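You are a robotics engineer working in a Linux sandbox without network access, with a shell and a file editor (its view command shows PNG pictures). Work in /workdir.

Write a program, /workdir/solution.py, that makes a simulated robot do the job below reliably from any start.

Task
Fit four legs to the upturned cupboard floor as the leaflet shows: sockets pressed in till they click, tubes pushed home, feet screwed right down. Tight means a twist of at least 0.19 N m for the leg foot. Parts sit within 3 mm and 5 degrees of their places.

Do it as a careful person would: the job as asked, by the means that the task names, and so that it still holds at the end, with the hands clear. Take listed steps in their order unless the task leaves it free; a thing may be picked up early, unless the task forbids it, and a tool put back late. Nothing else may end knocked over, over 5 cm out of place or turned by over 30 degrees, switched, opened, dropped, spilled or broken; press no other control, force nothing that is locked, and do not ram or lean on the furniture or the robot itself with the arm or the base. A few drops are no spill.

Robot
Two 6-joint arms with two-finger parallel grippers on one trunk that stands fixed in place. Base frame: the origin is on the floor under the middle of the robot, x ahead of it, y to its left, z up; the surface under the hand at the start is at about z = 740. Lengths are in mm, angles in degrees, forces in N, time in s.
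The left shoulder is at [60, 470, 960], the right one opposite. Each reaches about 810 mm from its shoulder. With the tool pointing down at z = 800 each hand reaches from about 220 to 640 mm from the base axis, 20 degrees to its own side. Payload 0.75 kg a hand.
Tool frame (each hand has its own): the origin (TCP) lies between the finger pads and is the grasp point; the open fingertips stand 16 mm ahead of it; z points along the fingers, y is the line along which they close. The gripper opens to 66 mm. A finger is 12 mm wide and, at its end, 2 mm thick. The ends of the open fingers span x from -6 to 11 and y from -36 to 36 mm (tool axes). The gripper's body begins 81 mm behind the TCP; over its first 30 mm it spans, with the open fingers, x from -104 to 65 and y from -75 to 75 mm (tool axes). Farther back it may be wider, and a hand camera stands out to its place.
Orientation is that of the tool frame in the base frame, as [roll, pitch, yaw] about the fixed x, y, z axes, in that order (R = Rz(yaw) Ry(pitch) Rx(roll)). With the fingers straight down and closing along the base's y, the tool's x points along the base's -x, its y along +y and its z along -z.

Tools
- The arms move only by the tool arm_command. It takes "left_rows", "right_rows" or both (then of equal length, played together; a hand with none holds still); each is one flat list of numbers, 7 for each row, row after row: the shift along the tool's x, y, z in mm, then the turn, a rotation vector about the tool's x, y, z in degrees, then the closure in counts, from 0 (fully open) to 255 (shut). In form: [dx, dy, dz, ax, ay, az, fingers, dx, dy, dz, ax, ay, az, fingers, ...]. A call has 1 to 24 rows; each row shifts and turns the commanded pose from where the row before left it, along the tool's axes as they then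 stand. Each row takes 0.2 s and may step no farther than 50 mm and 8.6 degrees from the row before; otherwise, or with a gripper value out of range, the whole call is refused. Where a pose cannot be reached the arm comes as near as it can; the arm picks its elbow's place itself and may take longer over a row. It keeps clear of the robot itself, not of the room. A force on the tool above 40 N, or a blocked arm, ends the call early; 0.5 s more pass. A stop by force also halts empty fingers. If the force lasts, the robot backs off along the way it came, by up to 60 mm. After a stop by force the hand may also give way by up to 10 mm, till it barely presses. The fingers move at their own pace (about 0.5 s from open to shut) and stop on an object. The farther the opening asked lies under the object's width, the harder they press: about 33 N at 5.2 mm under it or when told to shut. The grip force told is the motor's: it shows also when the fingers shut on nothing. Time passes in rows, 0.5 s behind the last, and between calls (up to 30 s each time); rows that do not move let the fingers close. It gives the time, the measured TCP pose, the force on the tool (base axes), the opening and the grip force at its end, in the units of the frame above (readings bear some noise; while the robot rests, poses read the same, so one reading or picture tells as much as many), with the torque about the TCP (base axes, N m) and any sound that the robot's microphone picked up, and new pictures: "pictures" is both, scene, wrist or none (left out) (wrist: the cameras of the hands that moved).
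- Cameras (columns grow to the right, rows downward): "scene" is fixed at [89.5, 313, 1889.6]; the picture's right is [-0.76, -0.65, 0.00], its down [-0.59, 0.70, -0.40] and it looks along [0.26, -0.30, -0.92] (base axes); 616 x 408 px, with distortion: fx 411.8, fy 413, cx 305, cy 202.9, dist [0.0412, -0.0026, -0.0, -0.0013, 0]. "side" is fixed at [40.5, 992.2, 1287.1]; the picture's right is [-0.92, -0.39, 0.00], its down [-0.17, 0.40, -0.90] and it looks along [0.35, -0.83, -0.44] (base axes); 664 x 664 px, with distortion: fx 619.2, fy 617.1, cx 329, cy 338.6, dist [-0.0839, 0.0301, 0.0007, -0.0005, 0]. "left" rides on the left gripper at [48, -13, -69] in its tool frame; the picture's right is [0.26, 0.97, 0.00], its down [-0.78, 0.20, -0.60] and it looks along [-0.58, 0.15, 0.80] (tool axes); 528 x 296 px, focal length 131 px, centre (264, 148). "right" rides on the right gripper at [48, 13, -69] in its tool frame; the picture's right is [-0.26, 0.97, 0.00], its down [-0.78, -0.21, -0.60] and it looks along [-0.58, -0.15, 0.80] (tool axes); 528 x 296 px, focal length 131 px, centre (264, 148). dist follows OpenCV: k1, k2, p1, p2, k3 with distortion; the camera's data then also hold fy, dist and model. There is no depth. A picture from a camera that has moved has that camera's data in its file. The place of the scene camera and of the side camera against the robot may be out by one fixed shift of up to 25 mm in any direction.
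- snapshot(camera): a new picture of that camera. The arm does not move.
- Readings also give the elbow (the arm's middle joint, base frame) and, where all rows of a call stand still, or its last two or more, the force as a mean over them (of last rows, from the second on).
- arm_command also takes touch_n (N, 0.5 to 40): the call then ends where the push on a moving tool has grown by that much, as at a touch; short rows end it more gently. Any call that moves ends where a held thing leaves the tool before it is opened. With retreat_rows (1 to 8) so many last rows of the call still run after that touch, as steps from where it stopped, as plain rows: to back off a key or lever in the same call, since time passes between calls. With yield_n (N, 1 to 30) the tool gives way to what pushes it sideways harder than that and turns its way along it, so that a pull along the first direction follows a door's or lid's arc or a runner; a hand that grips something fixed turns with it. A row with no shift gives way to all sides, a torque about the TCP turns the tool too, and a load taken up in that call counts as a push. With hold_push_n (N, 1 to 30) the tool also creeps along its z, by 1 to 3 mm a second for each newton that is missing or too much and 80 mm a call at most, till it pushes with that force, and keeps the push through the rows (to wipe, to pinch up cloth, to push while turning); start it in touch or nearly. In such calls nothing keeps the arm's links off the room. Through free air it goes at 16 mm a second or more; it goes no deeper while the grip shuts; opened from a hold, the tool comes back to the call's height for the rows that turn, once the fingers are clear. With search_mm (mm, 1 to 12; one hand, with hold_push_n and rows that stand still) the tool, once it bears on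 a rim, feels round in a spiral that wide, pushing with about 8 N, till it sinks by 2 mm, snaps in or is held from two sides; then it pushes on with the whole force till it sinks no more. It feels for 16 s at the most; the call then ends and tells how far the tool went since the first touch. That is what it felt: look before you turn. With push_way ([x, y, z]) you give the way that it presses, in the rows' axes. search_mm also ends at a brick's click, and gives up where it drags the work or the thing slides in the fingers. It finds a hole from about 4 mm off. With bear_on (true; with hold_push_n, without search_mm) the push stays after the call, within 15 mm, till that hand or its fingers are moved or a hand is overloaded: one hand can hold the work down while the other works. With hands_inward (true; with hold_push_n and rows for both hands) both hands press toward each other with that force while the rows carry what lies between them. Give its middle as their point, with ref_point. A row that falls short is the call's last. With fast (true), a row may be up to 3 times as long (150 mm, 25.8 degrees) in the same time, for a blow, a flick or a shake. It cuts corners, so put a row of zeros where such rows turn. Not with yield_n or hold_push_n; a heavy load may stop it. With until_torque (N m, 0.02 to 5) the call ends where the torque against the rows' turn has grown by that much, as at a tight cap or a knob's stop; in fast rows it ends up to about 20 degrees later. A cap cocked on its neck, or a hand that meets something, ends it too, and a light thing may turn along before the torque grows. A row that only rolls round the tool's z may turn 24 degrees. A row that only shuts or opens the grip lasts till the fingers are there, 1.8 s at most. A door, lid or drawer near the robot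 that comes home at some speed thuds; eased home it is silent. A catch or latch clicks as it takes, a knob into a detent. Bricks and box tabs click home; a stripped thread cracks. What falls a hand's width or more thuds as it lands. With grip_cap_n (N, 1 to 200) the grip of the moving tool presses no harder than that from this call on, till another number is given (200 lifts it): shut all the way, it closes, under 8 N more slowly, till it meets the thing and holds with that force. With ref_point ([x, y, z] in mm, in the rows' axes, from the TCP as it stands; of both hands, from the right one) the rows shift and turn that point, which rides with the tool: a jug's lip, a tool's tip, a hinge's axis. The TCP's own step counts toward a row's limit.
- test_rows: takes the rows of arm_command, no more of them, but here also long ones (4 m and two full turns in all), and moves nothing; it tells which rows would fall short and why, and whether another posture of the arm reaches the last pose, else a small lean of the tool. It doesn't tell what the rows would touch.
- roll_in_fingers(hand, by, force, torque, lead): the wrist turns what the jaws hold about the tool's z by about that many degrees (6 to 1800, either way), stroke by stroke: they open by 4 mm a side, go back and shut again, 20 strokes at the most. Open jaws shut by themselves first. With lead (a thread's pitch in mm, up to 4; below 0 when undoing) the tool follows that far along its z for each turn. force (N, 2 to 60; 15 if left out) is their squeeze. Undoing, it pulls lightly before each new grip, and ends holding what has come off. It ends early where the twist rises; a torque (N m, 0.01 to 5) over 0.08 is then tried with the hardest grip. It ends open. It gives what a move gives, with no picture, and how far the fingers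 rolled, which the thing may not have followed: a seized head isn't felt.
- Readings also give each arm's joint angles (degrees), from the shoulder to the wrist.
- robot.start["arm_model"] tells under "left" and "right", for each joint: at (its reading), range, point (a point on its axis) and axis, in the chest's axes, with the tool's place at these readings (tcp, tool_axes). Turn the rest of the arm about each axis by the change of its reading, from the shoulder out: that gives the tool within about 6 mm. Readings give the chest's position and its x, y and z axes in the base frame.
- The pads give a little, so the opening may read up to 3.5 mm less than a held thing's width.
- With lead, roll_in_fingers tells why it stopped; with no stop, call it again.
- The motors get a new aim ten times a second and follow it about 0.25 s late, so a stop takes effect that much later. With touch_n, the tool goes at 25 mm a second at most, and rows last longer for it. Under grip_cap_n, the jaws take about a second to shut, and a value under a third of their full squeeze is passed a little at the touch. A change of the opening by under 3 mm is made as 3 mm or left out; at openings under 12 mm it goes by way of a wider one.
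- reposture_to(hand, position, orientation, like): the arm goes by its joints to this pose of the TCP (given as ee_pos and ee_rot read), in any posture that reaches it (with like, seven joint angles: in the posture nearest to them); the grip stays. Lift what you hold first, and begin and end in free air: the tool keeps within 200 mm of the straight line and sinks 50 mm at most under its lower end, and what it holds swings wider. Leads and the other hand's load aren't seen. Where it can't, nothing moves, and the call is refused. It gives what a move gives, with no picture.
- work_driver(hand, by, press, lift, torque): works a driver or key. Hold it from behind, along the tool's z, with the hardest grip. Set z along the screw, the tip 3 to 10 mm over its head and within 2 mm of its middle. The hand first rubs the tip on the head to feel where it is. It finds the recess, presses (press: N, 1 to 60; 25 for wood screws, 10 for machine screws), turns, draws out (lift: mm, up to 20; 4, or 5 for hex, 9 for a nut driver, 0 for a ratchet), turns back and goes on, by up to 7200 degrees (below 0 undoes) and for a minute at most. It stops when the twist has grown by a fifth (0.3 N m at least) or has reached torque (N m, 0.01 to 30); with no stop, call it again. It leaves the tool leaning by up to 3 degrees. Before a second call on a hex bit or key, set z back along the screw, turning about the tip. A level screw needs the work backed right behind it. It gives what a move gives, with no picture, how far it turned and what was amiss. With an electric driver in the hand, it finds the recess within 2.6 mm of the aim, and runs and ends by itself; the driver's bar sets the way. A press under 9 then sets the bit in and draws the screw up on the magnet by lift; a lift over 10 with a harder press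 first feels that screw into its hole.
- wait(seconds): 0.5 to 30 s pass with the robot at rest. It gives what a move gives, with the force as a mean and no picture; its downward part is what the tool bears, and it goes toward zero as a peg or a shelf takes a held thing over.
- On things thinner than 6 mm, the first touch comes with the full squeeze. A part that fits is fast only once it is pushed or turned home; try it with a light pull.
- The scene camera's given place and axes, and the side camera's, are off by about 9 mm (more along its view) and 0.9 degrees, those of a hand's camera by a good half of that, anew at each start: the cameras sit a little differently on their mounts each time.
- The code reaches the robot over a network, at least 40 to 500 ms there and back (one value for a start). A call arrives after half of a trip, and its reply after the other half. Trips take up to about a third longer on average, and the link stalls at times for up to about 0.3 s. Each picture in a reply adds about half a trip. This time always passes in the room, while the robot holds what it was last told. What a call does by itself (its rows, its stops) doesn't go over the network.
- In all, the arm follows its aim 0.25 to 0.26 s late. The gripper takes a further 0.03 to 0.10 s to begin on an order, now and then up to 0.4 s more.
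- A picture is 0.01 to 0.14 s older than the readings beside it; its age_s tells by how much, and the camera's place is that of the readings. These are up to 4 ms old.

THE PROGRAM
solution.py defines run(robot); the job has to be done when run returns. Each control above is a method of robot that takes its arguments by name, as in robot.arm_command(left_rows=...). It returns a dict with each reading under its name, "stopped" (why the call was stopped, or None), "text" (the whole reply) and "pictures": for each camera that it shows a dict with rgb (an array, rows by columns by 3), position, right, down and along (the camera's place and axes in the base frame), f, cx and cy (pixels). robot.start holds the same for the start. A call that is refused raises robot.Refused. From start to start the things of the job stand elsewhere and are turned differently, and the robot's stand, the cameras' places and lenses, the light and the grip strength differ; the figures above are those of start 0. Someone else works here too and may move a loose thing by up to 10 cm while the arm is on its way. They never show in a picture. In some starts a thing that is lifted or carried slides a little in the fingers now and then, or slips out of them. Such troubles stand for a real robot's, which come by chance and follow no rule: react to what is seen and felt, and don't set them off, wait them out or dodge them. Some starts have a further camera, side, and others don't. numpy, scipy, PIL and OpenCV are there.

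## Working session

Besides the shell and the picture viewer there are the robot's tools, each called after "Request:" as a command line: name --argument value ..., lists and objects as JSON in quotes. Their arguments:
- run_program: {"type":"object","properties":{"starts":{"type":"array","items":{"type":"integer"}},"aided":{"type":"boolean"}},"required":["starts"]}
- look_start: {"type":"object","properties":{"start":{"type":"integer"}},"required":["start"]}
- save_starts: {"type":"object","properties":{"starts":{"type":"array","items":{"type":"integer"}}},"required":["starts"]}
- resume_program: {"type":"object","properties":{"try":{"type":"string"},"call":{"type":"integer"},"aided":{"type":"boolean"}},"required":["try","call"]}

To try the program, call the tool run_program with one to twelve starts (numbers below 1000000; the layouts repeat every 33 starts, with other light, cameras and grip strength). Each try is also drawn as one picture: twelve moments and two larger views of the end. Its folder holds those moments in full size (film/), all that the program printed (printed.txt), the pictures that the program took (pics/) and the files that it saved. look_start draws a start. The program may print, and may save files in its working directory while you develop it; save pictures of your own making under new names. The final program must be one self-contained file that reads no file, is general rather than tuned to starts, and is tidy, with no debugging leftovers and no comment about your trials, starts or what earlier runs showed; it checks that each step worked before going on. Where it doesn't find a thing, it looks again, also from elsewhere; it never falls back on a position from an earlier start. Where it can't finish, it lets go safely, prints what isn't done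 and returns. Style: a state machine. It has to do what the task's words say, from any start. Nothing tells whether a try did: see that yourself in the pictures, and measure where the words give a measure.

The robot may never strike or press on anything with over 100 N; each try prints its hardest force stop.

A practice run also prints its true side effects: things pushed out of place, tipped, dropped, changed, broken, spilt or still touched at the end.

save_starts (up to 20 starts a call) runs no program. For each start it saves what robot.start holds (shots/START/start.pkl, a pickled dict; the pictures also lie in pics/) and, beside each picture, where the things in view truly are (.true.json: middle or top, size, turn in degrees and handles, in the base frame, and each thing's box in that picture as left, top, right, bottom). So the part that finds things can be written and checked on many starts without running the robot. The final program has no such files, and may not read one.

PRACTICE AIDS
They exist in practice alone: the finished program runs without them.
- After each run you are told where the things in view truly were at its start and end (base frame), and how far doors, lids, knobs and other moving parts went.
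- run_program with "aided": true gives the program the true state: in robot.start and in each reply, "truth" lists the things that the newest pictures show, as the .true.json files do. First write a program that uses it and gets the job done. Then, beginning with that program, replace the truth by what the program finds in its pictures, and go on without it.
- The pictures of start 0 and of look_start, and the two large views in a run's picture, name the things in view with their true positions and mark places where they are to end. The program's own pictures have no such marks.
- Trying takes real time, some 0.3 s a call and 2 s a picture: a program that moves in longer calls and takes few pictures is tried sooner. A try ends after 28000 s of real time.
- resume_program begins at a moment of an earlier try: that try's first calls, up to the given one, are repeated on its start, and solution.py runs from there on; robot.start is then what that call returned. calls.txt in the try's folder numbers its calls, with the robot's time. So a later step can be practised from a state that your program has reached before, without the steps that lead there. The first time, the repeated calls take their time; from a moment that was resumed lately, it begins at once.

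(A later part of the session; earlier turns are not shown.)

```bash
cd /workdir && cat src/f_survey.py src/z_debug.py rv.py
```

```text
# ---------------------------------------------------------------------------------------------
# Mapping the table
# ---------------------------------------------------------------------------------------------

RACK_HALF = np.array([165.0, 27.0])
TABLE_TRIM = 10.0
LEAFLET_HALF_WIDTH, LEAFLET_LENGTH, LEAFLET_LEAN = 210.0, 328.0, 36.0


def find_panel(view):
    """The panel's Fit in a fixed camera's picture; the camera's own error is still in it."""
    rough = search_panel(view, flat_pose(450, 0, BOARD_Z, 0), 300, 30)
    return align([view], lambda v, frame: panel_edges(v, frame, v.blocked), rough, rough[:3, 3],
                 (1, 1, 5, 20, 20, 15), (4, 3, 2, 2))


def levelled(frame):
    return flat_pose(frame[0, 3], frame[1, 3], BOARD_Z, yaw_of(frame))


def coolness(view, panel):
    """How much bluer than the table top around the panel each pixel is."""
    warmth = view.log[..., 0] - view.log[..., 2]
    grid = level_grid(shifted(panel, UP * (TABLE_Z - BOARD_Z)), (-130, 130), (-560, 560), 10.0)
    beside = np.abs(transform(inverse(panel), grid)[..., 1]) > 350
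    return np.nanmedian(view.from_above(warmth, grid)[beside]) - warmth


def find_table(view, panel):
    """The corners of the table top: from the panel outwards, where its colour first changes."""
    def extent(frame):
        grid = level_grid(frame, (0, 900), (-250, 250), 4.0)
        colours = np.ma.masked_invalid(np.stack([view.from_above(view.log[..., k], grid) for k in range(3)], -1))
        profile = np.ma.median(colours, axis=1).filled(-9.0)
        steps = np.abs(profile[3:] - profile[:-3]).max(1)
        first = np.argmax(np.r_[steps, 1.0] > 0.15)
        return 4.0 * (first + np.argmax(np.r_[steps, 1.0][first:first + 4]) + 1.5)

    top = shifted(panel, UP * (TABLE_Z - BOARD_Z))
    left, right = (side * (380 + extent(top @ flat_pose(90, side * 380, 0, side * 90))) for side in (1, -1))
    front = -110 - max(extent(top @ flat_pose(-110, y, 0, 180)) for y in (right + 180, 0, left - 180))
    back = 250 + max(extent(top @ flat_pose(250, y, 0, 0)) for y in (right + 180, left - 180))
    return transform(top, [(front, right, 0), (back, right, 0), (back, left, 0), (front, left, 0)])


def find_racks(view, world):
    """The two wooden strips that hold parts."""
    def template(x, y):
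        def within(margin):
            return (np.abs(x) < RACK_HALF[0] + margin) & (np.abs(y) < RACK_HALF[1] + margin)
        return [1.0 * within(0) - 1.0 * (within(15) & ~within(0))]

    grid = level_grid(shifted(world.panel, UP * (RACK_Z - BOARD_Z)), (-300, 400), (-600, 600), 3.0)
    wood = np.clip((view.from_above(coolness(view, world.panel), grid) + 0.15) / -0.1, -1, 1)
    red = view.from_above(view.log[..., 0], grid)
    wood[(red < np.nanpercentile(red, 70) - 0.6) | (world.inside_table(grid) < 5)] = 0
    racks = []
    for _ in range(2):
        for block in [board_of(world.panel), lip_of(world.panel)] + racks:
            wood[block.lies_under(grid, 8)] = -1
        score, middle, angle = best_match([wood], grid, template, (-4, -2, 0, 2, 4))
        if score > 6000:
            frame = pose(world.panel[:3, :3] @ rot_z(angle), middle)
            racks.append(Box(frame, (*-RACK_HALF, TABLE_Z - RACK_Z), (*RACK_HALF, 0.0)))
    return racks


def find_leaflets(view, world):
    """The leaflet, a white sheet that leans back on its stand; a list of one or none."""
    white = np.clip((coolness(view, world.panel) - 0.05) / 0.04, -1, 1)
    across, up = np.meshgrid(np.arange(-232.5, 233, 15), np.arange(-22.5, 200, 15))
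    depth = np.minimum(LEAFLET_HALF_WIDTH - np.abs(across), up)
    sheet, inside = np.stack([np.zeros_like(up), across, up], -1)[depth < 25], depth[depth < 25] > 0
    weights = np.where(inside, 1 / inside.sum(), -1 / (~inside).sum())
    feet = level_grid(shifted(world.panel, UP * (TABLE_Z - BOARD_Z)), (140, 400), (-400, 400), 10.0).reshape(-1, 3)
    best = (0.4, None)
    for yaw in np.arange(-24, 25, 3) + yaw_of(world.panel):
        rotation = rot_z(yaw) @ rot_y(LEAFLET_LEAN)
        scores = view.sample(white, view.project(feet[:, None] + sheet @ rotation.T), 0.0) @ weights
        if scores.max() > best[0]:
            best = (scores.max(), pose(rotation, feet[np.argmax(scores)]))
    if best[1] is None:
        return []
    return [Box(best[1], (0.0, -LEAFLET_HALF_WIDTH, 0.0), (10.0, LEAFLET_HALF_WIDTH, LEAFLET_LENGTH))]


def map_table(view, panel):
    world = World(panel, find_table(view, panel))
    world.racks = find_racks(view, world)
    world.leaflets = find_leaflets(view, world)
    return world


# ---------------------------------------------------------------------------------------------
# Finding loose parts
# ---------------------------------------------------------------------------------------------

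# The ways in which a part can rest: kind, tilt, number of directions tried, and how readily it is believed.
RESTING = [("socket", 0, 1, 1.0), ("socket", 30, 8, 0.96), ("socket", 111, 8, 0.88), ("socket", 180, 1, 0.9),
           ("tube", 0, 1, 1.0), ("tube", 90, 24, 0.9), ("tube", 180, 1, 0.9),
           ("foot", 0, 1, 1.0), ("foot", 78, 8, 0.9), ("foot", 180, 1, 0.9)]
BELIEF_IN_KNOWN = 1.08
NEARBY = level_grid(pose(), (-45, 46), (-45, 46), 1.5).reshape(-1, 3)


def darkness(view, plain):
    """How much darker each pixel is than the smooth brightness of the plain surfaces."""
    y, x = (np.indices(view.size) - view.centre[::-1, None, None]) / view.size[1]
    basis = np.stack([np.ones_like(x), x, y, x * x + y * y, (x * x + y * y) ** 2], -1)
    terms, red = basis[plain][::7], view.log[..., 0][plain][::7]
    bright = red >= np.percentile(red, 35)
    for _ in range(5):
        weights = np.linalg.solve(terms[bright].T @ terms[bright] + np.diag([0, 1, 1, 0.03, 0.03]),
                                  terms[bright].T @ red[bright])
        bright = red - terms @ weights > -0.15
    return basis @ weights - view.log[..., 0]


def visible(view, part):
    """The share of a part that is in the picture and not behind the hand."""
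    return np.mean(view.sample(view.blocked, view.project(part.points()), 1.0) == 0)


class Sight:
    """How much each pixel of a view speaks for (+) or against (-) a loose part; 0 where it cannot tell."""

    def __init__(self, view, world):
        self.view, self.world = view, world
        board, lip = board_of(world.panel), lip_of(world.panel)
        wood = view.mask(outline_of([board] + world.racks)) > 0
        top = (view.mask([world.table] + board.solids()) > 0) & (view.mask(outline_of(world.leaflets)) == 0)
        self.telling = (view.blocked | view.mask(outline_of([lip] + world.fitted()), grow=2)) == 0
        self.dark, self.evidence = np.zeros(view.size), np.zeros(view.size, np.float32)
        bare = top & self.telling & ~wood
        if bare.sum() < 300:
            self.telling[:] = False
            return
        self.dark = darkness(view, top & self.telling)
        warmth = view.log[..., 0] - view.log[..., 2]
        cool = np.median(warmth[bare & (self.dark <= np.median(self.dark[bare]) + 0.1)]) - warmth
        evidence = np.clip((self.dark + 2 * np.clip(cool, -0.4, 0.2) - np.where(wood, 0.2, 0.4)) / 0.2, -1.5, 1)
        self.evidence[self.telling] = np.where(top, evidence, np.minimum(evidence, 0.2) / 2)[self.telling]

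    def sharpness(self, points):
        """Pixels per mm at these points; 0 where they are not seen."""
        seen = self.view.sample(self.telling.astype(np.uint8), self.view.project(points), 0.0)
        return seen * self.view.focal[0] / np.linalg.norm(points - self.view.eye, axis=-1)

    def silhouette(self, part):
        floor = self.world.floor(part.centre)
        return self.view.mask([np.maximum(solid, (-np.inf, -np.inf, floor)) for solid in part.solids()])

    def pixel_area(self, point):
        local = self.view.local((*point[:2], LIP_Z))
        return max(local[2], 1.0) ** 3 / np.linalg.norm(local) / self.view.focal[0] ** 2

    def score(self, part, seed):
        """The area (mm^2) that the part explains, less if it has the wrong look."""
        return cv2.sumElems(self.evidence * self.silhouette(part))[0] * self.pixel_area(seed) * self.likeness(part)

    def likeness(self, part):
        """A weight that is lower where grey looks black, or a flat end hollow, or the other way round."""
        facing = part.axis @ unit(self.view.eye - part.centre)
        end = UP * SHAPES[part.kind][-1, 2] * np.sign(facing) * (1.0 if abs(facing) > 0.6 else 0.3)
        disc = np.vstack([CIRCLE[::3] * radius for radius in (3, 6, 9, 12)])
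        shades = self.view.from_above(self.dark, transform(part.frame, disc + end))
        if not np.isfinite(shades).all():
            return 0.9
        light, middle, deep = np.percentile(shades, (10, 50, 95))
        if part.kind == "tube":
            return np.interp(middle, (0.65, 1.0), (1.0, 0.7))
        weight = np.interp(middle, (0.5, 0.8), (0.7, 1.0))
        if abs(facing) < 0.6:
            return weight * 0.95
        hollow = np.interp(deep - light, (0.08, 0.2), (0.0, 1.0))
        opening_seen = (facing > 0) == (part.kind == "socket")
        return weight * (0.85 + 0.15 * (hollow if opening_seen else 1 - hollow))

    def gains(self, part, offsets):
        """The evidence that the part would cover if it were shifted by each of the offsets."""
        mask = self.silhouette(part)
        x, y, width, height = cv2.boundingRect(mask)
        if not width:
            return 0.0
        shifts = np.clip(self.view.project(part.centre + offsets) - self.view.project(part.centre), -60, 60)
        pad = int(np.abs(shifts).max()) + 2
        window = np.pad(self.evidence, pad)[y:y + height + 2 * pad, x:x + width + 2 * pad]
        match = cv2.matchTemplate(window, mask[y:y + height, x:x + width].astype(np.float32), cv2.TM_CCORR)
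        return self.view.sample(match, shifts + pad) * self.pixel_area(part.centre)

    def erase(self, part):
        np.minimum(self.evidence, 0, out=self.evidence, where=self.view.mask(part.solids(), grow=1) > 0)


def known_at(world, seed):
    return [part for part in world.loose if np.linalg.norm((part.centre - seed)[:2]) < 45]


def guesses_at(world, seed):
    """Parts in all resting poses at the seed, each with the belief that it gets."""
    floor = world.floor(seed)
    for kind, tilt, count, belief in RESTING:
        sunk = floor == RACK_Z and tilt == 0 and kind != "foot"
        for direction in np.arange(count) * 360 / count:
            yield resting(kind, tilt, direction, np.array([*seed[:2], TABLE_Z if sunk else floor])), belief
    for part in known_at(world, seed):
        yield part, BELIEF_IN_KNOWN


def explain(sights, world, seed):
    """The part that best explains the patch at the seed, and the area that it explains."""
    def slide(part, distance):
        offsets = NEARBY[np.linalg.norm(NEARBY, axis=1) <= distance]
        gains = sum(sight.gains(part, offsets) for sight in sights) - np.linalg.norm(offsets, axis=1)
        return Part(part.kind, shifted(part.frame, offsets[np.argmax(gains)]))

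    def score(part):
        return np.mean([sight.score(part, seed) for sight in sights])

    def plausibility(part):
        blocks = [lip_of(world.panel)] + [board_of(world.panel)] * (world.floor(part.centre) != BOARD_Z)
        return np.interp(min(block.distance(part.points()).min() for block in blocks), (-9, -4), (0.6, 1.0))

    guesses = [(slide(part, 45 if part.kind == "tube" else 20), belief) for part, belief in guesses_at(world, seed)]
    guesses.sort(key=lambda guess: -guess[1] * plausibility(guess[0]) * score(guess[0]))
    results = []
    for part, belief in guesses[:7]:
        tilt = 8.0 if 10 < part.tilt < 170 else 2.0
        fit = align_part([sight.view for sight in sights], slide(part, 10), outline_of([lip_of(world.panel)]),
                         (tilt, tilt, tilt, 5, 5, 2), (5, 4, 3, 2), floor=world.floor(part.centre))
        part = Part(part.kind, fit.frame)
        if any(other.kind == part.kind and abs(other.tilt - part.tilt) < 12 for other in known_at(world, seed)):
            belief = BELIEF_IN_KNOWN
        results.append((part, belief * plausibility(part) * (0.6 + 0.4 * fit.share) * score(part)))
    return max(results, key=lambda result: result[1])


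def find_parts(views, world, middle, radius):
    """Explains the dark patches within a radius by loose parts, the plainest patch first."""
    sights = [Sight(view, world) for view in views]
    grid = level_grid(pose(None, (*middle[:2], LIP_Z - 5)), (-radius, radius), (-radius, radius), 4.0)
    untried = (np.linalg.norm((grid - middle)[..., :2], axis=-1) < radius) & (world.inside_table(grid) > -25)
    points = grid[untried]
    pixels, weights = [s.view.project(points) for s in sights], np.array([s.sharpness(points) ** 2 for s in sights])
    found, level, inside = [], np.zeros(untried.shape), untried.copy()
    while len(found) < 16:
        layers = [sight.view.sample(sight.evidence, at, 0.0) for sight, at in zip(sights, pixels)]
        level[inside] = np.clip(np.sum(weights * layers, 0) / (weights.sum(0) + 1e-3), -0.3, 1)
        strength = np.where(untried, cv2.GaussianBlur(level, (0, 0), 2.2), 0)
        if strength.max() < 0.35:
            break
        seed = grid[np.unravel_index(np.argmax(strength), strength.shape)]
        untried &= np.linalg.norm(grid - seed, axis=-1) > 15
        around = seed + np.vstack([CIRCLE[::4] * 35, CIRCLE[::4] * 20 + UP * 60])
        sharpness = [np.mean(values) * np.mean(values > 0) ** 3 for values in (s.sharpness(around) for s in sights)]
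        part, area = explain([sights[k] for k in np.argsort(sharpness)[-3:] if sharpness[k] >= 0.5 * max(sharpness)], world, seed)
        if area > 600 and all(other.distance(part.centre) > 8 for other in found):
            found.append(part)
            for sight in sights:
                sight.erase(part)
    return found


def update_parts(views, world, middle, radius):
    """Replaces what is known of the loose parts within a radius by what the views show plainly."""
    def seen(part):
        return max(visible(view, part) for view in views)

    found = [part for part in find_parts(views, world, middle, radius + 25) if seen(part) > 0.7]
    world.loose = found + [part for part in world.loose
                           if (np.linalg.norm((part.centre - middle)[:2]) > radius or seen(part) < 0.8)
                           and all(other.distance(part.centre) > 8 for other in found)]


# ======================= development hooks (never part of the final file) =======================
import copy, inspect, os, pickle, time, traceback
np.set_printoptions(precision=1, suppress=True, linewidth=220, floatmode='fixed')
class DEV:
    fits = []
    calls = 0; t = 0; log = None; looks = []; job = None; truth = None; stop = None; cpu = 0; halt_on_trouble = False; most = 99
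def note(*a):
    print(*a, file=DEV.log, flush=True)
def _things(r):
    T = r.get('truth')
    return None if not T else T if isinstance(T, list) else T['things']
def _fmt(t): return '%s(%.0f,%.0f,%.1f t%d y%.0f)' % (t['name'].split()[-1][:4], *t['centre'][:2], np.mean(t['foot_top_z']) if t['tilt'] < 2 else t['centre'][2], t['tilt'], t['yaw'])
def _p(p): return '%s(%.1f,%.1f,%.1f t%.1f)' % (p.kind[:4], *p.centre, p.tilt)
class Spy:
    def __init__(s, robot): s._r = robot; s.start = robot.start; s.Refused = robot.Refused
    def __getattr__(s, name):
        f = getattr(s._r, name)
        def g(**k):
            r = f(**k); DEV.calls += 1; DEV.t = r.get('time', DEV.t); DEV.truth = _things(r) or DEV.truth; return r
        return g
_read = Arm.read
def _dbg_read(self, r):
    _read(self, r)
    if not hasattr(self, 'aim') or DEV.log is None: return
    names = [f.function for f in inspect.stack(0)[1:9]]
    names = [n for n in names if n not in ('send', 'follow', 'step', 'run', '_dbg_step', 'wrapped', '_dbg_look', '<genexpr>', '<listcomp>', 'picture')][:2]
    T = self.tool
    note('%4d %6.1f %s %-26s P %6.1f %6.1f %5.1f z %5.1f %5.1f q6 %4.0f F %5.1f %5.1f %5.1f M %5.2f e %s g %.1f' % (DEV.calls, DEV.t, self.side[0], '<'.join(names)[:26], *T[:3, 3], *np.degrees(T[:2, 2]), self.q[5], *self.force, r[self.side + '_moment'][2], self.aim - self.q, self.opening), r.get('heard', ''), r.get('stopped') or '')
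    if r.get('pictures') and _things(r):
        note('       TRUE', ' '.join(_fmt(t) for t in _things(r) if 'panel' in t['name'] or np.linalg.norm((np.array(t['centre']) - T[:3, 3] - 30 * T[:3, 2])[:2]) < 60))
Arm.read = _dbg_read
_look = Arm.look
def _dbg_look(self):
    v = _look(self); w = DEV.job.world
    DEV.looks.append(dict(call=DEV.calls, side=self.side, q=self.q.copy(), opening=self.opening, held=self.held and (self.held.kind, self.held.frame), truth=DEV.truth,
        cal=self.calibration.values.copy(), panel=w.panel.copy(), loose=[(p.kind, p.frame) for p in w.loose], legs=copy.deepcopy(w.legs), tag=inspect.stack(0)[1].function))
    return v
Arm.look = _dbg_look
def _wrap(owner, name, show):
    f = getattr(owner, name) if owner else globals()[name]
    def wrapped(*a, **k):
        t0 = time.process_time(); r = f(*a, **k); note('       %s %.1fs' % (name, time.process_time() - t0), show(r, *a)); return r
    setattr(owner, name, wrapped) if owner else globals().__setitem__(name, wrapped)
_wrap(None, 'find_parts', lambda r, *a: ' '.join(_p(p) for p in r))
_wrap(None, 'calibrate', lambda r, *a: (r[0].values, r[1][:3, 3], round(yaw_of(r[1]), 2), r[2]))
_wrap(Skills, 'see_panel', lambda r, s, *a: None if r is None else (r[:3, 3], to_rotvec(r[:3, :3])))
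_wrap(Skills, 'see_load', lambda r, s, arm, v: (arm.held.centre, np.degrees(arm.held.axis[:2]), _p(arm.load), 'share %.2f' % DEV.fit.share))
_wrap(Arm, 'twist', lambda r, *a: r)
_wrap(Calibration, 'raised', lambda r, c, h: round(h, 2))
_wrap(Skills, 'see_foot', lambda r, *a: _p(r))
_wrap(Skills, 'see_seat', lambda r, s, v, h, l: (r, s.world.hole(h)[:2], max((f.found, round(f.share, 2)) for f in DEV.fits[-7:])))
_ap = align_part
def align_part(*a, **k):
    DEV.fit = f = _ap(*a, **k); DEV.fits = DEV.fits[-9:] + [f]
    if inspect.stack(0)[1].function in ('pick',): note('       align_part', _p(Part(a[1].kind, f.frame)), f.found, '%.2f' % f.share)
    return f
def _state_of(job):
    import io
    class P(pickle.Pickler):
        def persistent_id(s, o): return 'robot' if isinstance(o, Spy) else o.__name__ if isinstance(o, type) and o.__name__ in globals() and o.__module__ == Job.__module__ else None
    b = io.BytesIO(); P(b).dump(job); return b.getvalue()
def _job_from(data, robot):
    import io
    class U(pickle.Unpickler):
        def persistent_load(s, i): return robot if i == 'robot' else globals()[i]
    return U(io.BytesIO(data)).load()
_step = Job.step
def _dbg_step(self, state):
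    if state.name == 'RECOVER' and len(self.troubles) > DEV.most: return State.DONE
    DEV.states.append((DEV.calls, state.name, _state_of(self))); n = len(self.troubles)
    g = self.grasp
    note('=== %s call %d t %.0f' % (state.name, DEV.calls, DEV.t), ('%s %s pitch %d open %d -> %s' % (g.arm.side, _p(g.part), g.pitch, g.opening, _p(self.target) if self.target else 'hole %s' % self.hole)) if state.name == 'PICK' else (self.panel_goal[:2, 3], self.world.panel[:2, 3]) if state.name == 'SLIDE' else '')
    nxt = _step(self, state)
    if len(self.troubles) > n:
        note('!!! TROUBLE', self.troubles[-1]); print('t%d #%d %s: %s' % (DEV.t, DEV.calls, state.name, str(self.troubles[-1])[:90]))
        if DEV.halt_on_trouble: return State.DONE
    if DEV.stop and DEV.stop(self, nxt): return State.DONE
    return nxt
Job.step = _dbg_step
def dev_run(robot, body=None):
    DEV.log = open('log.txt', 'w'); DEV.states = []; robot = Spy(robot); state = State.PREPARE
    try:
        if robot.start['time'] > 0:
            src, call = RESUME[:2]
            for c, name, data in pickle.load(open('/workdir/runs/%s/dev.pkl' % src, 'rb'))['states']:
                if c == call and name != 'START' and (len(RESUME) < 3 or name == RESUME[2]): job, state = _job_from(data, robot), State[name]
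            DEV.calls = call; DEV.t = robot.start['time']
        else: job = Job(robot)
        DEV.job = job; DEV.states.append((DEV.calls, 'START', _state_of(job)))
        body(job, state) if body else job.run(state)
        T = _things(robot.snapshot(camera='scene'))
        if T: note('FINAL', ' '.join(_fmt(t) for t in T))
        print('end t%d calls %d legs %s' % (DEV.t, DEV.calls, [len(l) for l in job.world.legs] if job.world else None))
    except Exception:
        note(traceback.format_exc()); print(traceback.format_exc()[-500:])
    finally:
        pickle.dump(dict(states=DEV.states, looks=DEV.looks), open('dev.pkl', 'wb'))
def run(robot): dev_run(robot)
"""Offline access to the looks of a dev run."""
from t1 import *
import lib, json, glob, io, sys
from PIL import Image
def job_from(data):
    class U(pickle.Unpickler):
        def persistent_load(s, i): return None if i == 'robot' else getattr(lib, i)
        def find_class(s, m, n): return getattr(lib, n) if hasattr(lib, n) and not m.startswith(('numpy','collections','builtins')) else super().find_class(m, n)
    return U(io.BytesIO(data)).load()
class Run:
    def __init__(s, name):
        s.dir = glob.glob('/workdir/runs/%s' % name)[0]; d = pickle.load(open(s.dir + '/dev.pkl', 'rb')); s.states, s.looks = d['states'], d['looks']
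        files = sorted([f for f in glob.glob(s.dir + '/pics/*.png') if f.endswith(('left.png', 'right.png'))], key=lambda f: int(f.split('/')[-1].split('_')[0]))
        for l, f in zip(s.looks[::-1], files[::-1]): l['file'] = f
        s.last = job_from(s.states[-1][2])
    def job(s, call): return job_from([d for c, n, d in s.states if c <= call][-1])
    def look(s, call):
        l = min(s.looks, key=lambda l: abs(l['call'] - call)); job = s.job(l['call'] - 1)
        arm = [a for a in job.arms if a.side == l['side']][0]
        p = json.load(open(l['file'][:-3] + 'json')); p['rgb'] = np.array(Image.open(l['file']).convert('RGB'))
        arm.q, arm.opening = l['q'], l['opening']; arm.held = l['held'] and Part(*l['held'])
        if 'cal' in l: arm.calibration = arm.calibration.varied(l['cal'])
        w = job.world; w.panel = l['panel']; w.loose = [Part(*x) for x in l['loose']]; w.legs = l['legs']
        v = View(p, arm.calibration.camera(arm.q)); v.block_hand(arm.tool, arm.opening, 1.5); v.info = l
        return job, arm, v
def outline(im, v, things, col, sc):
    for t in things:
        m = v.mask(t.solids()); c, _ = cv2.findContours(cv2.resize(m, None, fx=sc, fy=sc, interpolation=0), cv2.RETR_EXTERNAL, cv2.CHAIN_APPROX_NONE); cv2.drawContours(im, c, -1, col, 1)
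    return im
def show(run, calls, sc=1.5, cols=2, marks=True):
    ims = []
    for c in calls:
        job, arm, v = run.look(c); w = job.world
        busy = v.blocked | v.mask(outline_of(w.parts() + ([arm.load] if arm.held else [])), grow=3)
        im = draw(v, panel_edges(v, w.panel, busy) if marks else None, sc)
        if marks: outline(im, v, w.parts(), (0, 255, 255), sc); outline(im, v, [arm.load] if arm.held else [], (255, 0, 255), sc)
        cv2.putText(im, '%d %s' % (v.info['call'], v.info['tag']), (5, 20), 0, .6, (0, 0, 255), 2); ims.append(im)
    cv2.imwrite('/workdir/v/a.png', mont(ims, cols))
if __name__ == '__main__':
    show(Run(sys.argv[1] + '*' if '_' not in sys.argv[1] else sys.argv[1].replace('_', '_start')), [int(a) for a in sys.argv[2:]])
```

```bash
cd /workdir && cat src/h_planning.py
```

```text
# ---------------------------------------------------------------------------------------------
# Planning routes, grasps and places
# ---------------------------------------------------------------------------------------------

HAND_BLOCKS = [((-40, -76, -110), (30, 76, -64)), ((30, -38, -100), (66, 38, -64)), ((-122, -35, -145), (-40, 35, -85))]
LONGEST_SPAN = 598.0

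# Where along its axis a part is gripped from above and, when it is upside down, from below.
GRIP_AT = {"socket": (19.0, -5.0), "tube": (45.0, -47.0), "foot": (15.5, -8.0)}
PITCHES = (0, 15, -15, 30, -30, 38, 45, -45, 50, 55, -55, 125, -125, 135, -135, 150, -150)
LYING = {"socket": 111, "tube": 90, "foot": 78}
SPINS = np.arange(0, 360, 15)

# How far above its fitted place a part is when it first meets its seat, and how far it then slips in.
ENTRY = {"socket": 13.0, "tube": 23.0, "foot": 26.0}
FREE_WAY = {"socket": 5.0, "tube": 23.0, "foot": 14.0}

# A push that passes the panel's centre of weight turns it by its length times the miss over this area.
CENTRE_OF_WEIGHT, TURNING_AREA = np.array([0.0, -18.0, 0.0]), 45000.0
PUSH_OPENING, PUSH_DEPTH = 3.0, 10.0


@functools.lru_cache(maxsize=None)
def hand_shape(opening):
    """Points on the hand in the tool's frame, each with the distance that it has to keep."""
    points = []
    for side in (-1, 1):
        tip, root = finger_corners(opening, side).reshape(2, 4, 3)
        for share in (0, 0.08, 0.18, 0.3, 0.45, 0.6, 0.8, 1):
            ring = tip + (root - tip) * share
            points += [(*point, 6 * share) for point in [*ring, *(ring[:2] + ring[2:]) / 2]]
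    for low, high in HAND_BLOCKS:
        axes = [np.linspace(a, b, int((b - a) / 24) + 2) for a, b in zip(low, high)]
        points += [(*point, 8) for point in itertools.product(*axes)]
    points += [(0, 0, -z, 58) for z in (140, 170, 200, 230)]
    return np.array(points)


def grip_width(kind, height):
    return 2 * max(radius for radius, low, high in SHAPES[kind] if low <= height <= high)


def reach(arm, tool):
    """The joint angles for a tool pose, or None if the arm does not reach it with ease."""
    if np.linalg.norm(tool[:3, 3] - tool[:3, 2] * WRIST_TO_TCP - arm.calibration.shoulder) > LONGEST_SPAN:
        return None
    q = arm.calibration.joints(tool)
    easy = -60 < q[1] < 68.5 and q[2] < 160 and abs(q[3]) < 100 and 14 < q[4] < 120 and abs(q[5]) < 168
    return q if easy else None


def strain(q):
    """A cost for postures with a stretched elbow, a straight wrist or a far rolled hand."""
    return max(0, 50 - q[2]) / 6 + max(0, 35 - q[4]) / 6 + abs(q[3]) / 30 + abs(q[5]) / 60


def within_reach(arm, tool):
    """The joint angles for the tool pose, drawn towards the shoulder as far as needed."""
    inward = unit((arm.shoulder - tool[:3, 3]) * (1, 1, 0))
    for distance in range(0, 300, 10):
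        q = reach(arm, shifted(tool, inward * distance))
        if q is not None:
            return q
    return arm.calibration.joints(tool)


def upright_if_nearly(part):
    return standing(part.kind, *part.centre) if part.tilt < 8 else part


def backed_off(tool, distance):
    return shifted(tool, -distance * tool[:3, 2])


def bearing(arm, point):
    return np.degrees(np.arctan2(*(point - arm.calibration.shoulder)[1::-1]))


def distance_from(arm, point):
    return np.linalg.norm((point - arm.calibration.shoulder)[..., :2], axis=-1)


def at_mouth(world, hole, kind):
    """A part as it first meets its seat."""
    return standing(kind, *world.hole(hole, FITTED_Z[kind] + ENTRY[kind]))


def camera_side(arm, tool):
    return unit(tool[:3, :2] @ arm.calibration.given_mount[:2, 3] * (1, 1, 0))


def step_aside(arm, tool, kind):
    """How far a part is held from its seat while the camera looks; only a socket would hide it."""
    return -40.0 * (kind == "socket") * camera_side(arm, tool)


def tools_for(held, target):
    """The tool poses, all round its axis, in which the held part is the target."""
    tools = [target.frame @ pose(rot_z(spin)) @ inverse(held.frame) for spin in SPINS]
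    return [tool for tool in tools if angle_between(tool[:3, 2], -UP) < 64]


@dataclass
class Grasp:
    """A tool pose at a part, with the width to be gripped and the opening for the approach."""
    arm: Arm
    part: Part
    tool: np.ndarray
    pitch: float
    width: float
    opening: float
    cost: float

    @property
    def held(self):
        return self.part.moved(inverse(self.tool))


@dataclass
class Push:
    """A tool pose at the panel's edge, the way to push it, and the slope of the fingers' side there."""
    arm: Arm
    tool: np.ndarray
    way: np.ndarray
    slope: float
    cost: float

    @property
    def start(self):
        return shifted(self.tool, -9 * unit(self.way))

    @property
    def end(self):
        return shifted(self.tool, self.way + 3 * unit(self.way))


def against_edge(rotation, edge, ahead):
    """The pose in which the fingers reach below a point of an edge and touch it, and their side's slope."""
    tips, roots = np.concatenate([finger_corners(PUSH_OPENING, side).reshape(2, 4, 3) for side in (-1, 1)], 1) @ rotation.T
    sides = unit(roots - tips)
    touching = tips + sides * ((tips[:, 2].min() + PUSH_DEPTH - tips[:, 2]) / sides[:, 2])[:, None]
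    first = np.argmax(touching @ ahead)
    return pose(rotation, edge - touching[first]), np.degrees(np.arctan2(sides[first] @ ahead, sides[first, 2]))


class Planner:
    """Finds postures and routes that keep the hand and its load clear of everything known."""

    def __init__(self, world):
        self.world = world

    def room(self, tools, opening, held=None, but=None):
        """For each tool pose, how far the hand and its load are from touching something."""
        shape = hand_shape(int(round(opening)))
        if held:
            body = np.vstack([np.linspace(*np.split(solid[::2], 2), 5).reshape(-1, 3) for solid in held.solids()])
            shape = np.vstack([shape, np.c_[body, np.full(len(body), 2.0)]])
        tools = np.array(tools)
        points = shape[:, :3] @ tools[:, :3, :3].transpose(0, 2, 1) + tools[:, None, :3, 3]
        gaps = np.minimum(points[..., 2] - TABLE_Z, 90.0)
        for thing in self.world.blocks() + self.world.parts(but):
            corners = np.vstack(thing.solids())
            near = np.all((points > corners.min(0) - 90) & (points < corners.max(0) + 90), axis=-1)
            gaps[near] = np.minimum(gaps[near], thing.distance(points[near]))
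        return np.min(gaps - shape[:, 3], axis=1)

    def route(self, arm, goal):
        """Postures that lead to the goal: straight, or by way of places as little higher as needed."""
        ends = [arm.tool, arm.calibration.tool(goal)]
        end_rooms = self.room(ends, arm.opening, arm.held)

        def margins(postures):
            """The least room on the way beyond what is wanted, which grows away from the ends, and the least room."""
            tools = []
            for a, b in zip([arm.q, *postures], postures):
                tools += map(arm.calibration.tool, np.linspace(a, b, 2 + int(np.abs(b - a) @ (8, 8, 6, 3, 3, 2) / 22)))
            rooms = self.room(tools, arm.opening, arm.held)
            aways = np.linalg.norm(np.array(tools)[:, None, :2, 3] - np.array(ends)[:, :2, 3], axis=-1)
            return np.min(rooms - np.minimum(20.0, np.min(end_rooms - 2.0 + 0.4 * aways, axis=1))), rooms.min()

        best = (*margins([goal]), [goal])
        for lift, inward in itertools.product((0, 30, 60, 100, 140, 180, 230), (0, 90)):
            if best[0] >= 0:
                break
            height = max(end[2, 3] for end in ends) + lift
            ways = [within_reach(arm, shifted(end, UP * (height - end[2, 3]))) for end in ends]
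            if inward:
                middle = arm.calibration.tool(np.mean(ways, 0))
                ways.insert(1, within_reach(arm, shifted(middle, -inward * heading(bearing(arm, middle[:3, 3])))))
            if all(reach(arm, arm.calibration.tool(q)) is not None for q in ways):
                best = max(best, (*margins([*ways, goal]), [*ways, goal]), key=lambda option: option[0])
        if best[1] < min(end_rooms[0], 0.0) - 5.0:
            raise Trouble(f"no free way for the {arm.side} hand")
        return best[2]

    def easiest(self, arm, options, opening, held=None, but=None, extras=None):
        """Of some options, each a list of tool poses, the index and cost of the best; None if none will do."""
        postures = [[reach(arm, tool) for tool in tools] for tools in options]
        possible = [k for k, qs in enumerate(postures) if all(q is not None for q in qs)]
        if not possible:
            return None
        rooms = self.room([tool for k in possible for tool in options[k]], opening, held, but)
        rooms = rooms.reshape(len(possible), -1).min(1)
        costs = [(max(map(strain, postures[k])) + max(0, 10 - room) / 2 + self.ill_luck(options[k][0])
                  + (extras[k] if extras else 0), k) for k, room in zip(possible, rooms) if room > 0.5]
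        return min(costs)[::-1] if costs else None

    def ill_luck(self, tool):
        """A cost for tool poses like those at which something went wrong."""
        return 3.0 * sum(np.linalg.norm((tool - mishap)[:3, 3]) < 70 and angle_between(tool[:3, 0], mishap[:3, 0]) < 25
                         for mishap in self.world.mishaps)

    def grasp(self, arm, part, pitch):
        """The best grasp in which the tool is pitched so much against the part's axis, or None."""
        height = GRIP_AT[part.kind][abs(pitch) > 90]
        width = grip_width(part.kind, height)
        tools = [part.frame @ pose(tool_down(spin, pitch), UP * height) for spin in SPINS]
        tools = [tool for tool in tools if angle_between(tool[:3, 2], -UP) < 64]
        options = [[tool, backed_off(tool, 25), backed_off(tool, 55), shifted(tool, UP * 35)] for tool in tools]
        for opening in sorted({min(FULL_OPENING, width + extra) for extra in (20, 12)}, reverse=True):
            best = self.easiest(arm, options, opening, but=part)
            if best:
                tool = tools[best[0]]
                cost = best[1] + min(abs(pitch), 180 - abs(pitch)) / 12 + angle_between(tool[:3, 2], -UP) / 20
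                return Grasp(arm, part, tool, pitch, width, opening, cost)
        return None

    def placing(self, arm, held, target, opening, but=None):
        """The best tool pose in which the held part is the target, or None."""
        tools = tools_for(held, target)
        best = self.easiest(arm, [[tool, shifted(tool, UP * 28), backed_off(tool, 28)] for tool in tools], opening, but=but)
        return tools[best[0]] if best else None

    def fitting(self, arm, held, hole, opening):
        """The best tool pose at a seat, with the camera towards the corner and room to step aside, or None."""
        tools = tools_for(held, at_mouth(self.world, hole, held.kind))
        rooms = self.room([shifted(tool, UP * 16 + step_aside(arm, tool, held.kind)) for tool in tools], opening, held)
        tools = [tool for tool, room in zip(tools, rooms) if room > 9]
        extras = [max(0, angle_between(camera_side(arm, tool), self.world.corner_way(hole)) - 15) / 12 for tool in tools]
        best = self.easiest(arm, [[tool, shifted(tool, UP * 24)] for tool in tools], opening, extras=extras)
        return tools[best[0]] if best else None

    def pushing(self, arm, goal):
        """The best push with the shut fingers on an edge that moves the panel towards the goal, or None."""
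        panel = self.world.panel
        wanted = transform(inverse(panel), goal[:3, 3])
        axis = int(abs(wanted[1]) > abs(wanted[0]))
        ahead = np.eye(3)[axis] * np.sign(wanted[axis])
        across, distance = np.cross(UP, ahead), abs(wanted[axis])
        slant = np.clip(wanted @ across / distance, -0.25, 0.25)
        block = footprint(panel)
        depth = abs((block.low if wanted[axis] > 0 else block.high)[axis] - CENTRE_OF_WEIGHT[axis])
        steer = np.clip(np.radians(yaw_of(panel) - yaw_of(goal)) * TURNING_AREA / distance, -60, 60)
        way, outward = panel[:3, :3] @ (ahead + across * slant), -panel[:3, :3] @ ahead
        for miss in range(0, 141, 20):
            pushes = []
            for aside, lean, roll in itertools.product({miss, -miss}, range(0, 43, 6), (0, 25, -25, 60, -60, 100, -100, 150, -150)):
                edge = transform(panel, CENTRE_OF_WEIGHT - ahead * depth + across * (steer + aside - slant * depth))
                edge[2] = LIP_Z if ahead[1] > 0 else BOARD_Z
                for azimuth in (bearing(arm, edge), np.degrees(np.arctan2(outward[1], outward[0]))):
                    tool, slope = against_edge(tool_down(azimuth, lean) @ rot_z(roll), edge, -outward)
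                    length = min(distance, np.radians(4) * TURNING_AREA / max(miss, 1))
                    push = Push(arm, tool, way * length, slope, miss / 8 + lean / 15)
                    if reach(arm, push.end) is not None:
                        pushes.append(push)
            best = self.easiest(arm, [[push.start, shifted(push.start, UP * 35)] for push in pushes], PUSH_OPENING,
                                extras=[push.cost for push in pushes])
            if best:
                return replace(pushes[best[0]], cost=best[1])
        return None

    def free_spots(self, part, on_panel, keep_clear):
        """Level places with room for a part to stand, and how much room each has; a foot may stand on a rack."""
        world = self.world
        spots = level_grid(pose(), (200, 700), (-700, 700), 20.0).reshape(-1, 3)
        on_board = board_of(world.panel).lies_under(spots, -25) & on_panel
        spots[:, 2] = np.where(on_board, BOARD_Z, TABLE_Z)
        room = np.where(on_board, np.inf, board_of(world.panel).distance(spots + UP * 10))
        for rack in world.racks:
            room = np.minimum(room, rack.distance(spots + UP * 10))
        for rack in world.racks if part.kind == "foot" else ():
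            spots = np.vstack([spots, transform(rack.frame, [(x, 0, 0) for x in range(-120, 121, 20)])])
        room = np.minimum(np.r_[room, np.full(len(spots) - len(room), 40.0)], world.inside_table(spots) - 15.0)
        for thing in [lip_of(world.panel), ROBOT_DECK, *world.leaflets, *world.parts(but=part), *keep_clear]:
            room = np.minimum(room, thing.distance(spots + UP * 10))
        for index in range(len(HOLES)):
            room = np.minimum(room, np.linalg.norm(spots - world.hole(index), axis=1))
        return spots[room > 38], room[room > 38]

    def grasps(self, part, arms, pitches=PITCHES):
        return [grasp for arm in arms for pitch in pitches if (grasp := self.grasp(arm, part, pitch))]

    def places_for(self, grasp, spots, rooms, taker, lean, tilt):
        """Some spots, each with its cost, that both the grasping arm and a taker with a lean can reach."""
        own_lean = abs(abs(grasp.pitch) - tilt)
        spans = [distance_from(arm, spots) - WRIST_TO_TCP * np.sin(np.radians(angle))
                 for arm, angle in ((grasp.arm, own_lean), (taker, lean))]
        far, near = np.max(spans, 0), np.min(spans, 0)
        costs = (grasp.cost + np.linalg.norm(spots - grasp.part.centre, axis=1) / 150 + np.maximum(0, 90 - rooms) / 12
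                 + np.maximum(0, far - 520) / 15 + np.maximum(0, 330 - near) / 20)
        chosen = []
        for k in np.argsort(costs):
            if far[k] < 574 and own_lean < 60 and all(np.linalg.norm(spots[k] - spot) > 25 for _, spot in chosen):
                chosen.append((costs[k], spots[k]))
            if len(chosen) == 8:
                break
        return chosen

    def staging(self, grasps, takers, lean=0, tilt=0, on_panel=True, keep_clear=()):
        """One of the grasps, and a place to set its part down where a taker gets it with so much lean."""
        if not grasps:
            return None
        part = grasps[0].part
        spots, rooms = self.free_spots(part, on_panel, keep_clear)
        options = [(cost, grasp, taker, spot) for grasp in grasps for taker in takers
                   for cost, spot in self.places_for(grasp, spots, rooms, taker, lean, tilt)]
        for _, grasp, taker, spot in sorted(options, key=lambda option: option[0]):
            for turn in (180, 135, -135, 90, -90, 0) if tilt else (0,):
                target = resting(part.kind, tilt, bearing(grasp.arm, spot) + turn, spot)
                if (self.placing(grasp.arm, grasp.held, target, grasp.opening, but=part) is not None
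                        and self.without(part).grasps(target, [taker], (45, -45, 55, -55) if tilt else (lean,))):
                    return grasp, target
        return None

    def bringing(self, parts, workers, arms):
        """A grasp and a place that bring one of the parts nearer to being fitted by a worker."""
        options = [self.grasps(part, arms) for part in parts]
        for grasps in options:
            if plan := self.staging(grasps, workers):
                return plan
        for grasps in options:
            reachers = {grasp.arm for grasp in grasps}
            leans = () if reachers & set(workers) else (30, 45)
            for lean in leans:
                if plan := self.staging(grasps, workers, lean):
                    return plan
            if all(grasp.pitch for grasp in grasps) and (plan := self.staging(grasps, arms)):
                return plan
        for part, grasps in zip(parts, options):
            if part.tilt > 60 and (plan := self.staging(grasps, arms, tilt=LYING[part.kind])):
                return plan
        for part in parts:
            if plan := self.making_room(part.centre, arms, but=part):
                return plan
        return None

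    def making_room(self, place, arms, but=None):
        """A grasp and a spot that take away the loose part that is nearest to a place, or None."""
        around = Box(pose(None, place), (-100, -100, -100), (100, 100, 100))
        for part in sorted(self.without(but).world.loose, key=lambda p: np.linalg.norm(p.centre - place)):
            if around.lies_under(part.centre, 25) and (plan := self.clearing(part, arms, keep_clear=[around])):
                return plan
        return None

    def clearing(self, part, arms, **where):
        """A grasp and a place that take a part out of the way."""
        grasps = self.grasps(upright_if_nearly(part), arms)
        return self.staging(grasps, arms, **where) or self.staging(grasps, arms, tilt=LYING[part.kind], **where)

    def without(self, part):
        others = self.world.parts(but=part)
        return Planner(replace(self.world, loose=[other for other in self.world.loose if other in others]))


# How far from a shoulder each kind of part is fitted, and how far its hole may overhang the table.
WORK_RADIUS = {"socket": 580.0, "tube": 572.0, "foot": 566.0}
OVERHANG = {"socket": 8.0, "tube": 18.0, "foot": 8.0}


def workable(world, panel, hole, kind, arm, margin=0.0):
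    """Whether an arm can fit a part of this kind at a hole, with the panel in this pose."""
    place = transform(panel, (*HOLES[hole], 0.0))
    return (220 < distance_from(arm, place) < WORK_RADIUS[kind] - margin
            and world.inside_table(place) + TABLE_TRIM > margin - OVERHANG[kind])


def footprint(panel):
    """The block that the panel with its lip takes up on the table."""
    return Box(panel, lip_of(panel).low, board_of(panel).high)


def merit(world, panel, tasks, arms, margin):
    """Counts the tasks that can be done on a panel in this pose: the next kind foremost, handovers least."""
    total = 0
    for kind in KINDS:
        able = np.array([[workable(world, panel, hole, kind, arm, margin) for arm in arms] for k, hole in tasks if k == kind])
        if len(able):
            near = [sum(part.kind == kind and distance_from(arm, part.centre) < 730 for part in world.loose) for arm in arms]
            doable = able.any(1).sum()
            total += (110 if kind == tasks[0][0] else 10) * doable + min(doable, np.minimum(able.sum(0), near).sum())
    return total


def best_panel_pose(world, home, tasks, arms):
    """The place between the racks at which the panel serves the tasks (kind, hole) best."""
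    deck = [(ROBOT_DECK.high[0] + 28, y, TABLE_Z) for y in range(-300, 301, 50)]
    rim = np.vstack([deck] + [np.linspace(*rack.solids()[0][[k, k + 4]], 12) for rack in world.racks for k in (0, 2)])
    options = [(-np.inf, world.panel)]
    for x, y in itertools.product(np.arange(-175, 60, 5), np.arange(-35, 36, 5)):
        place = transform(home, (x, y, 0))
        way = np.abs(place - world.panel[:3, 3])
        turn = np.clip(yaw_of(home) - yaw_of(world.panel), -way.max() / 20, way.max() / 20)
        panel = pose(rot_z(turn) @ world.panel[:3, :3], place)
        if way.max() > 7 and world.inside_table(place) > 12 and footprint(panel).distance(rim).min() > 10:
            score = merit(world, panel, tasks, arms, 5.0) + 0.015 * merit(world, panel, tasks, arms, 13.0)
            options.append((score - 0.02 * way[0] - 0.04 * (way[1] + abs(y)), panel))
    return max(options, key=lambda option: option[0])[1]
```

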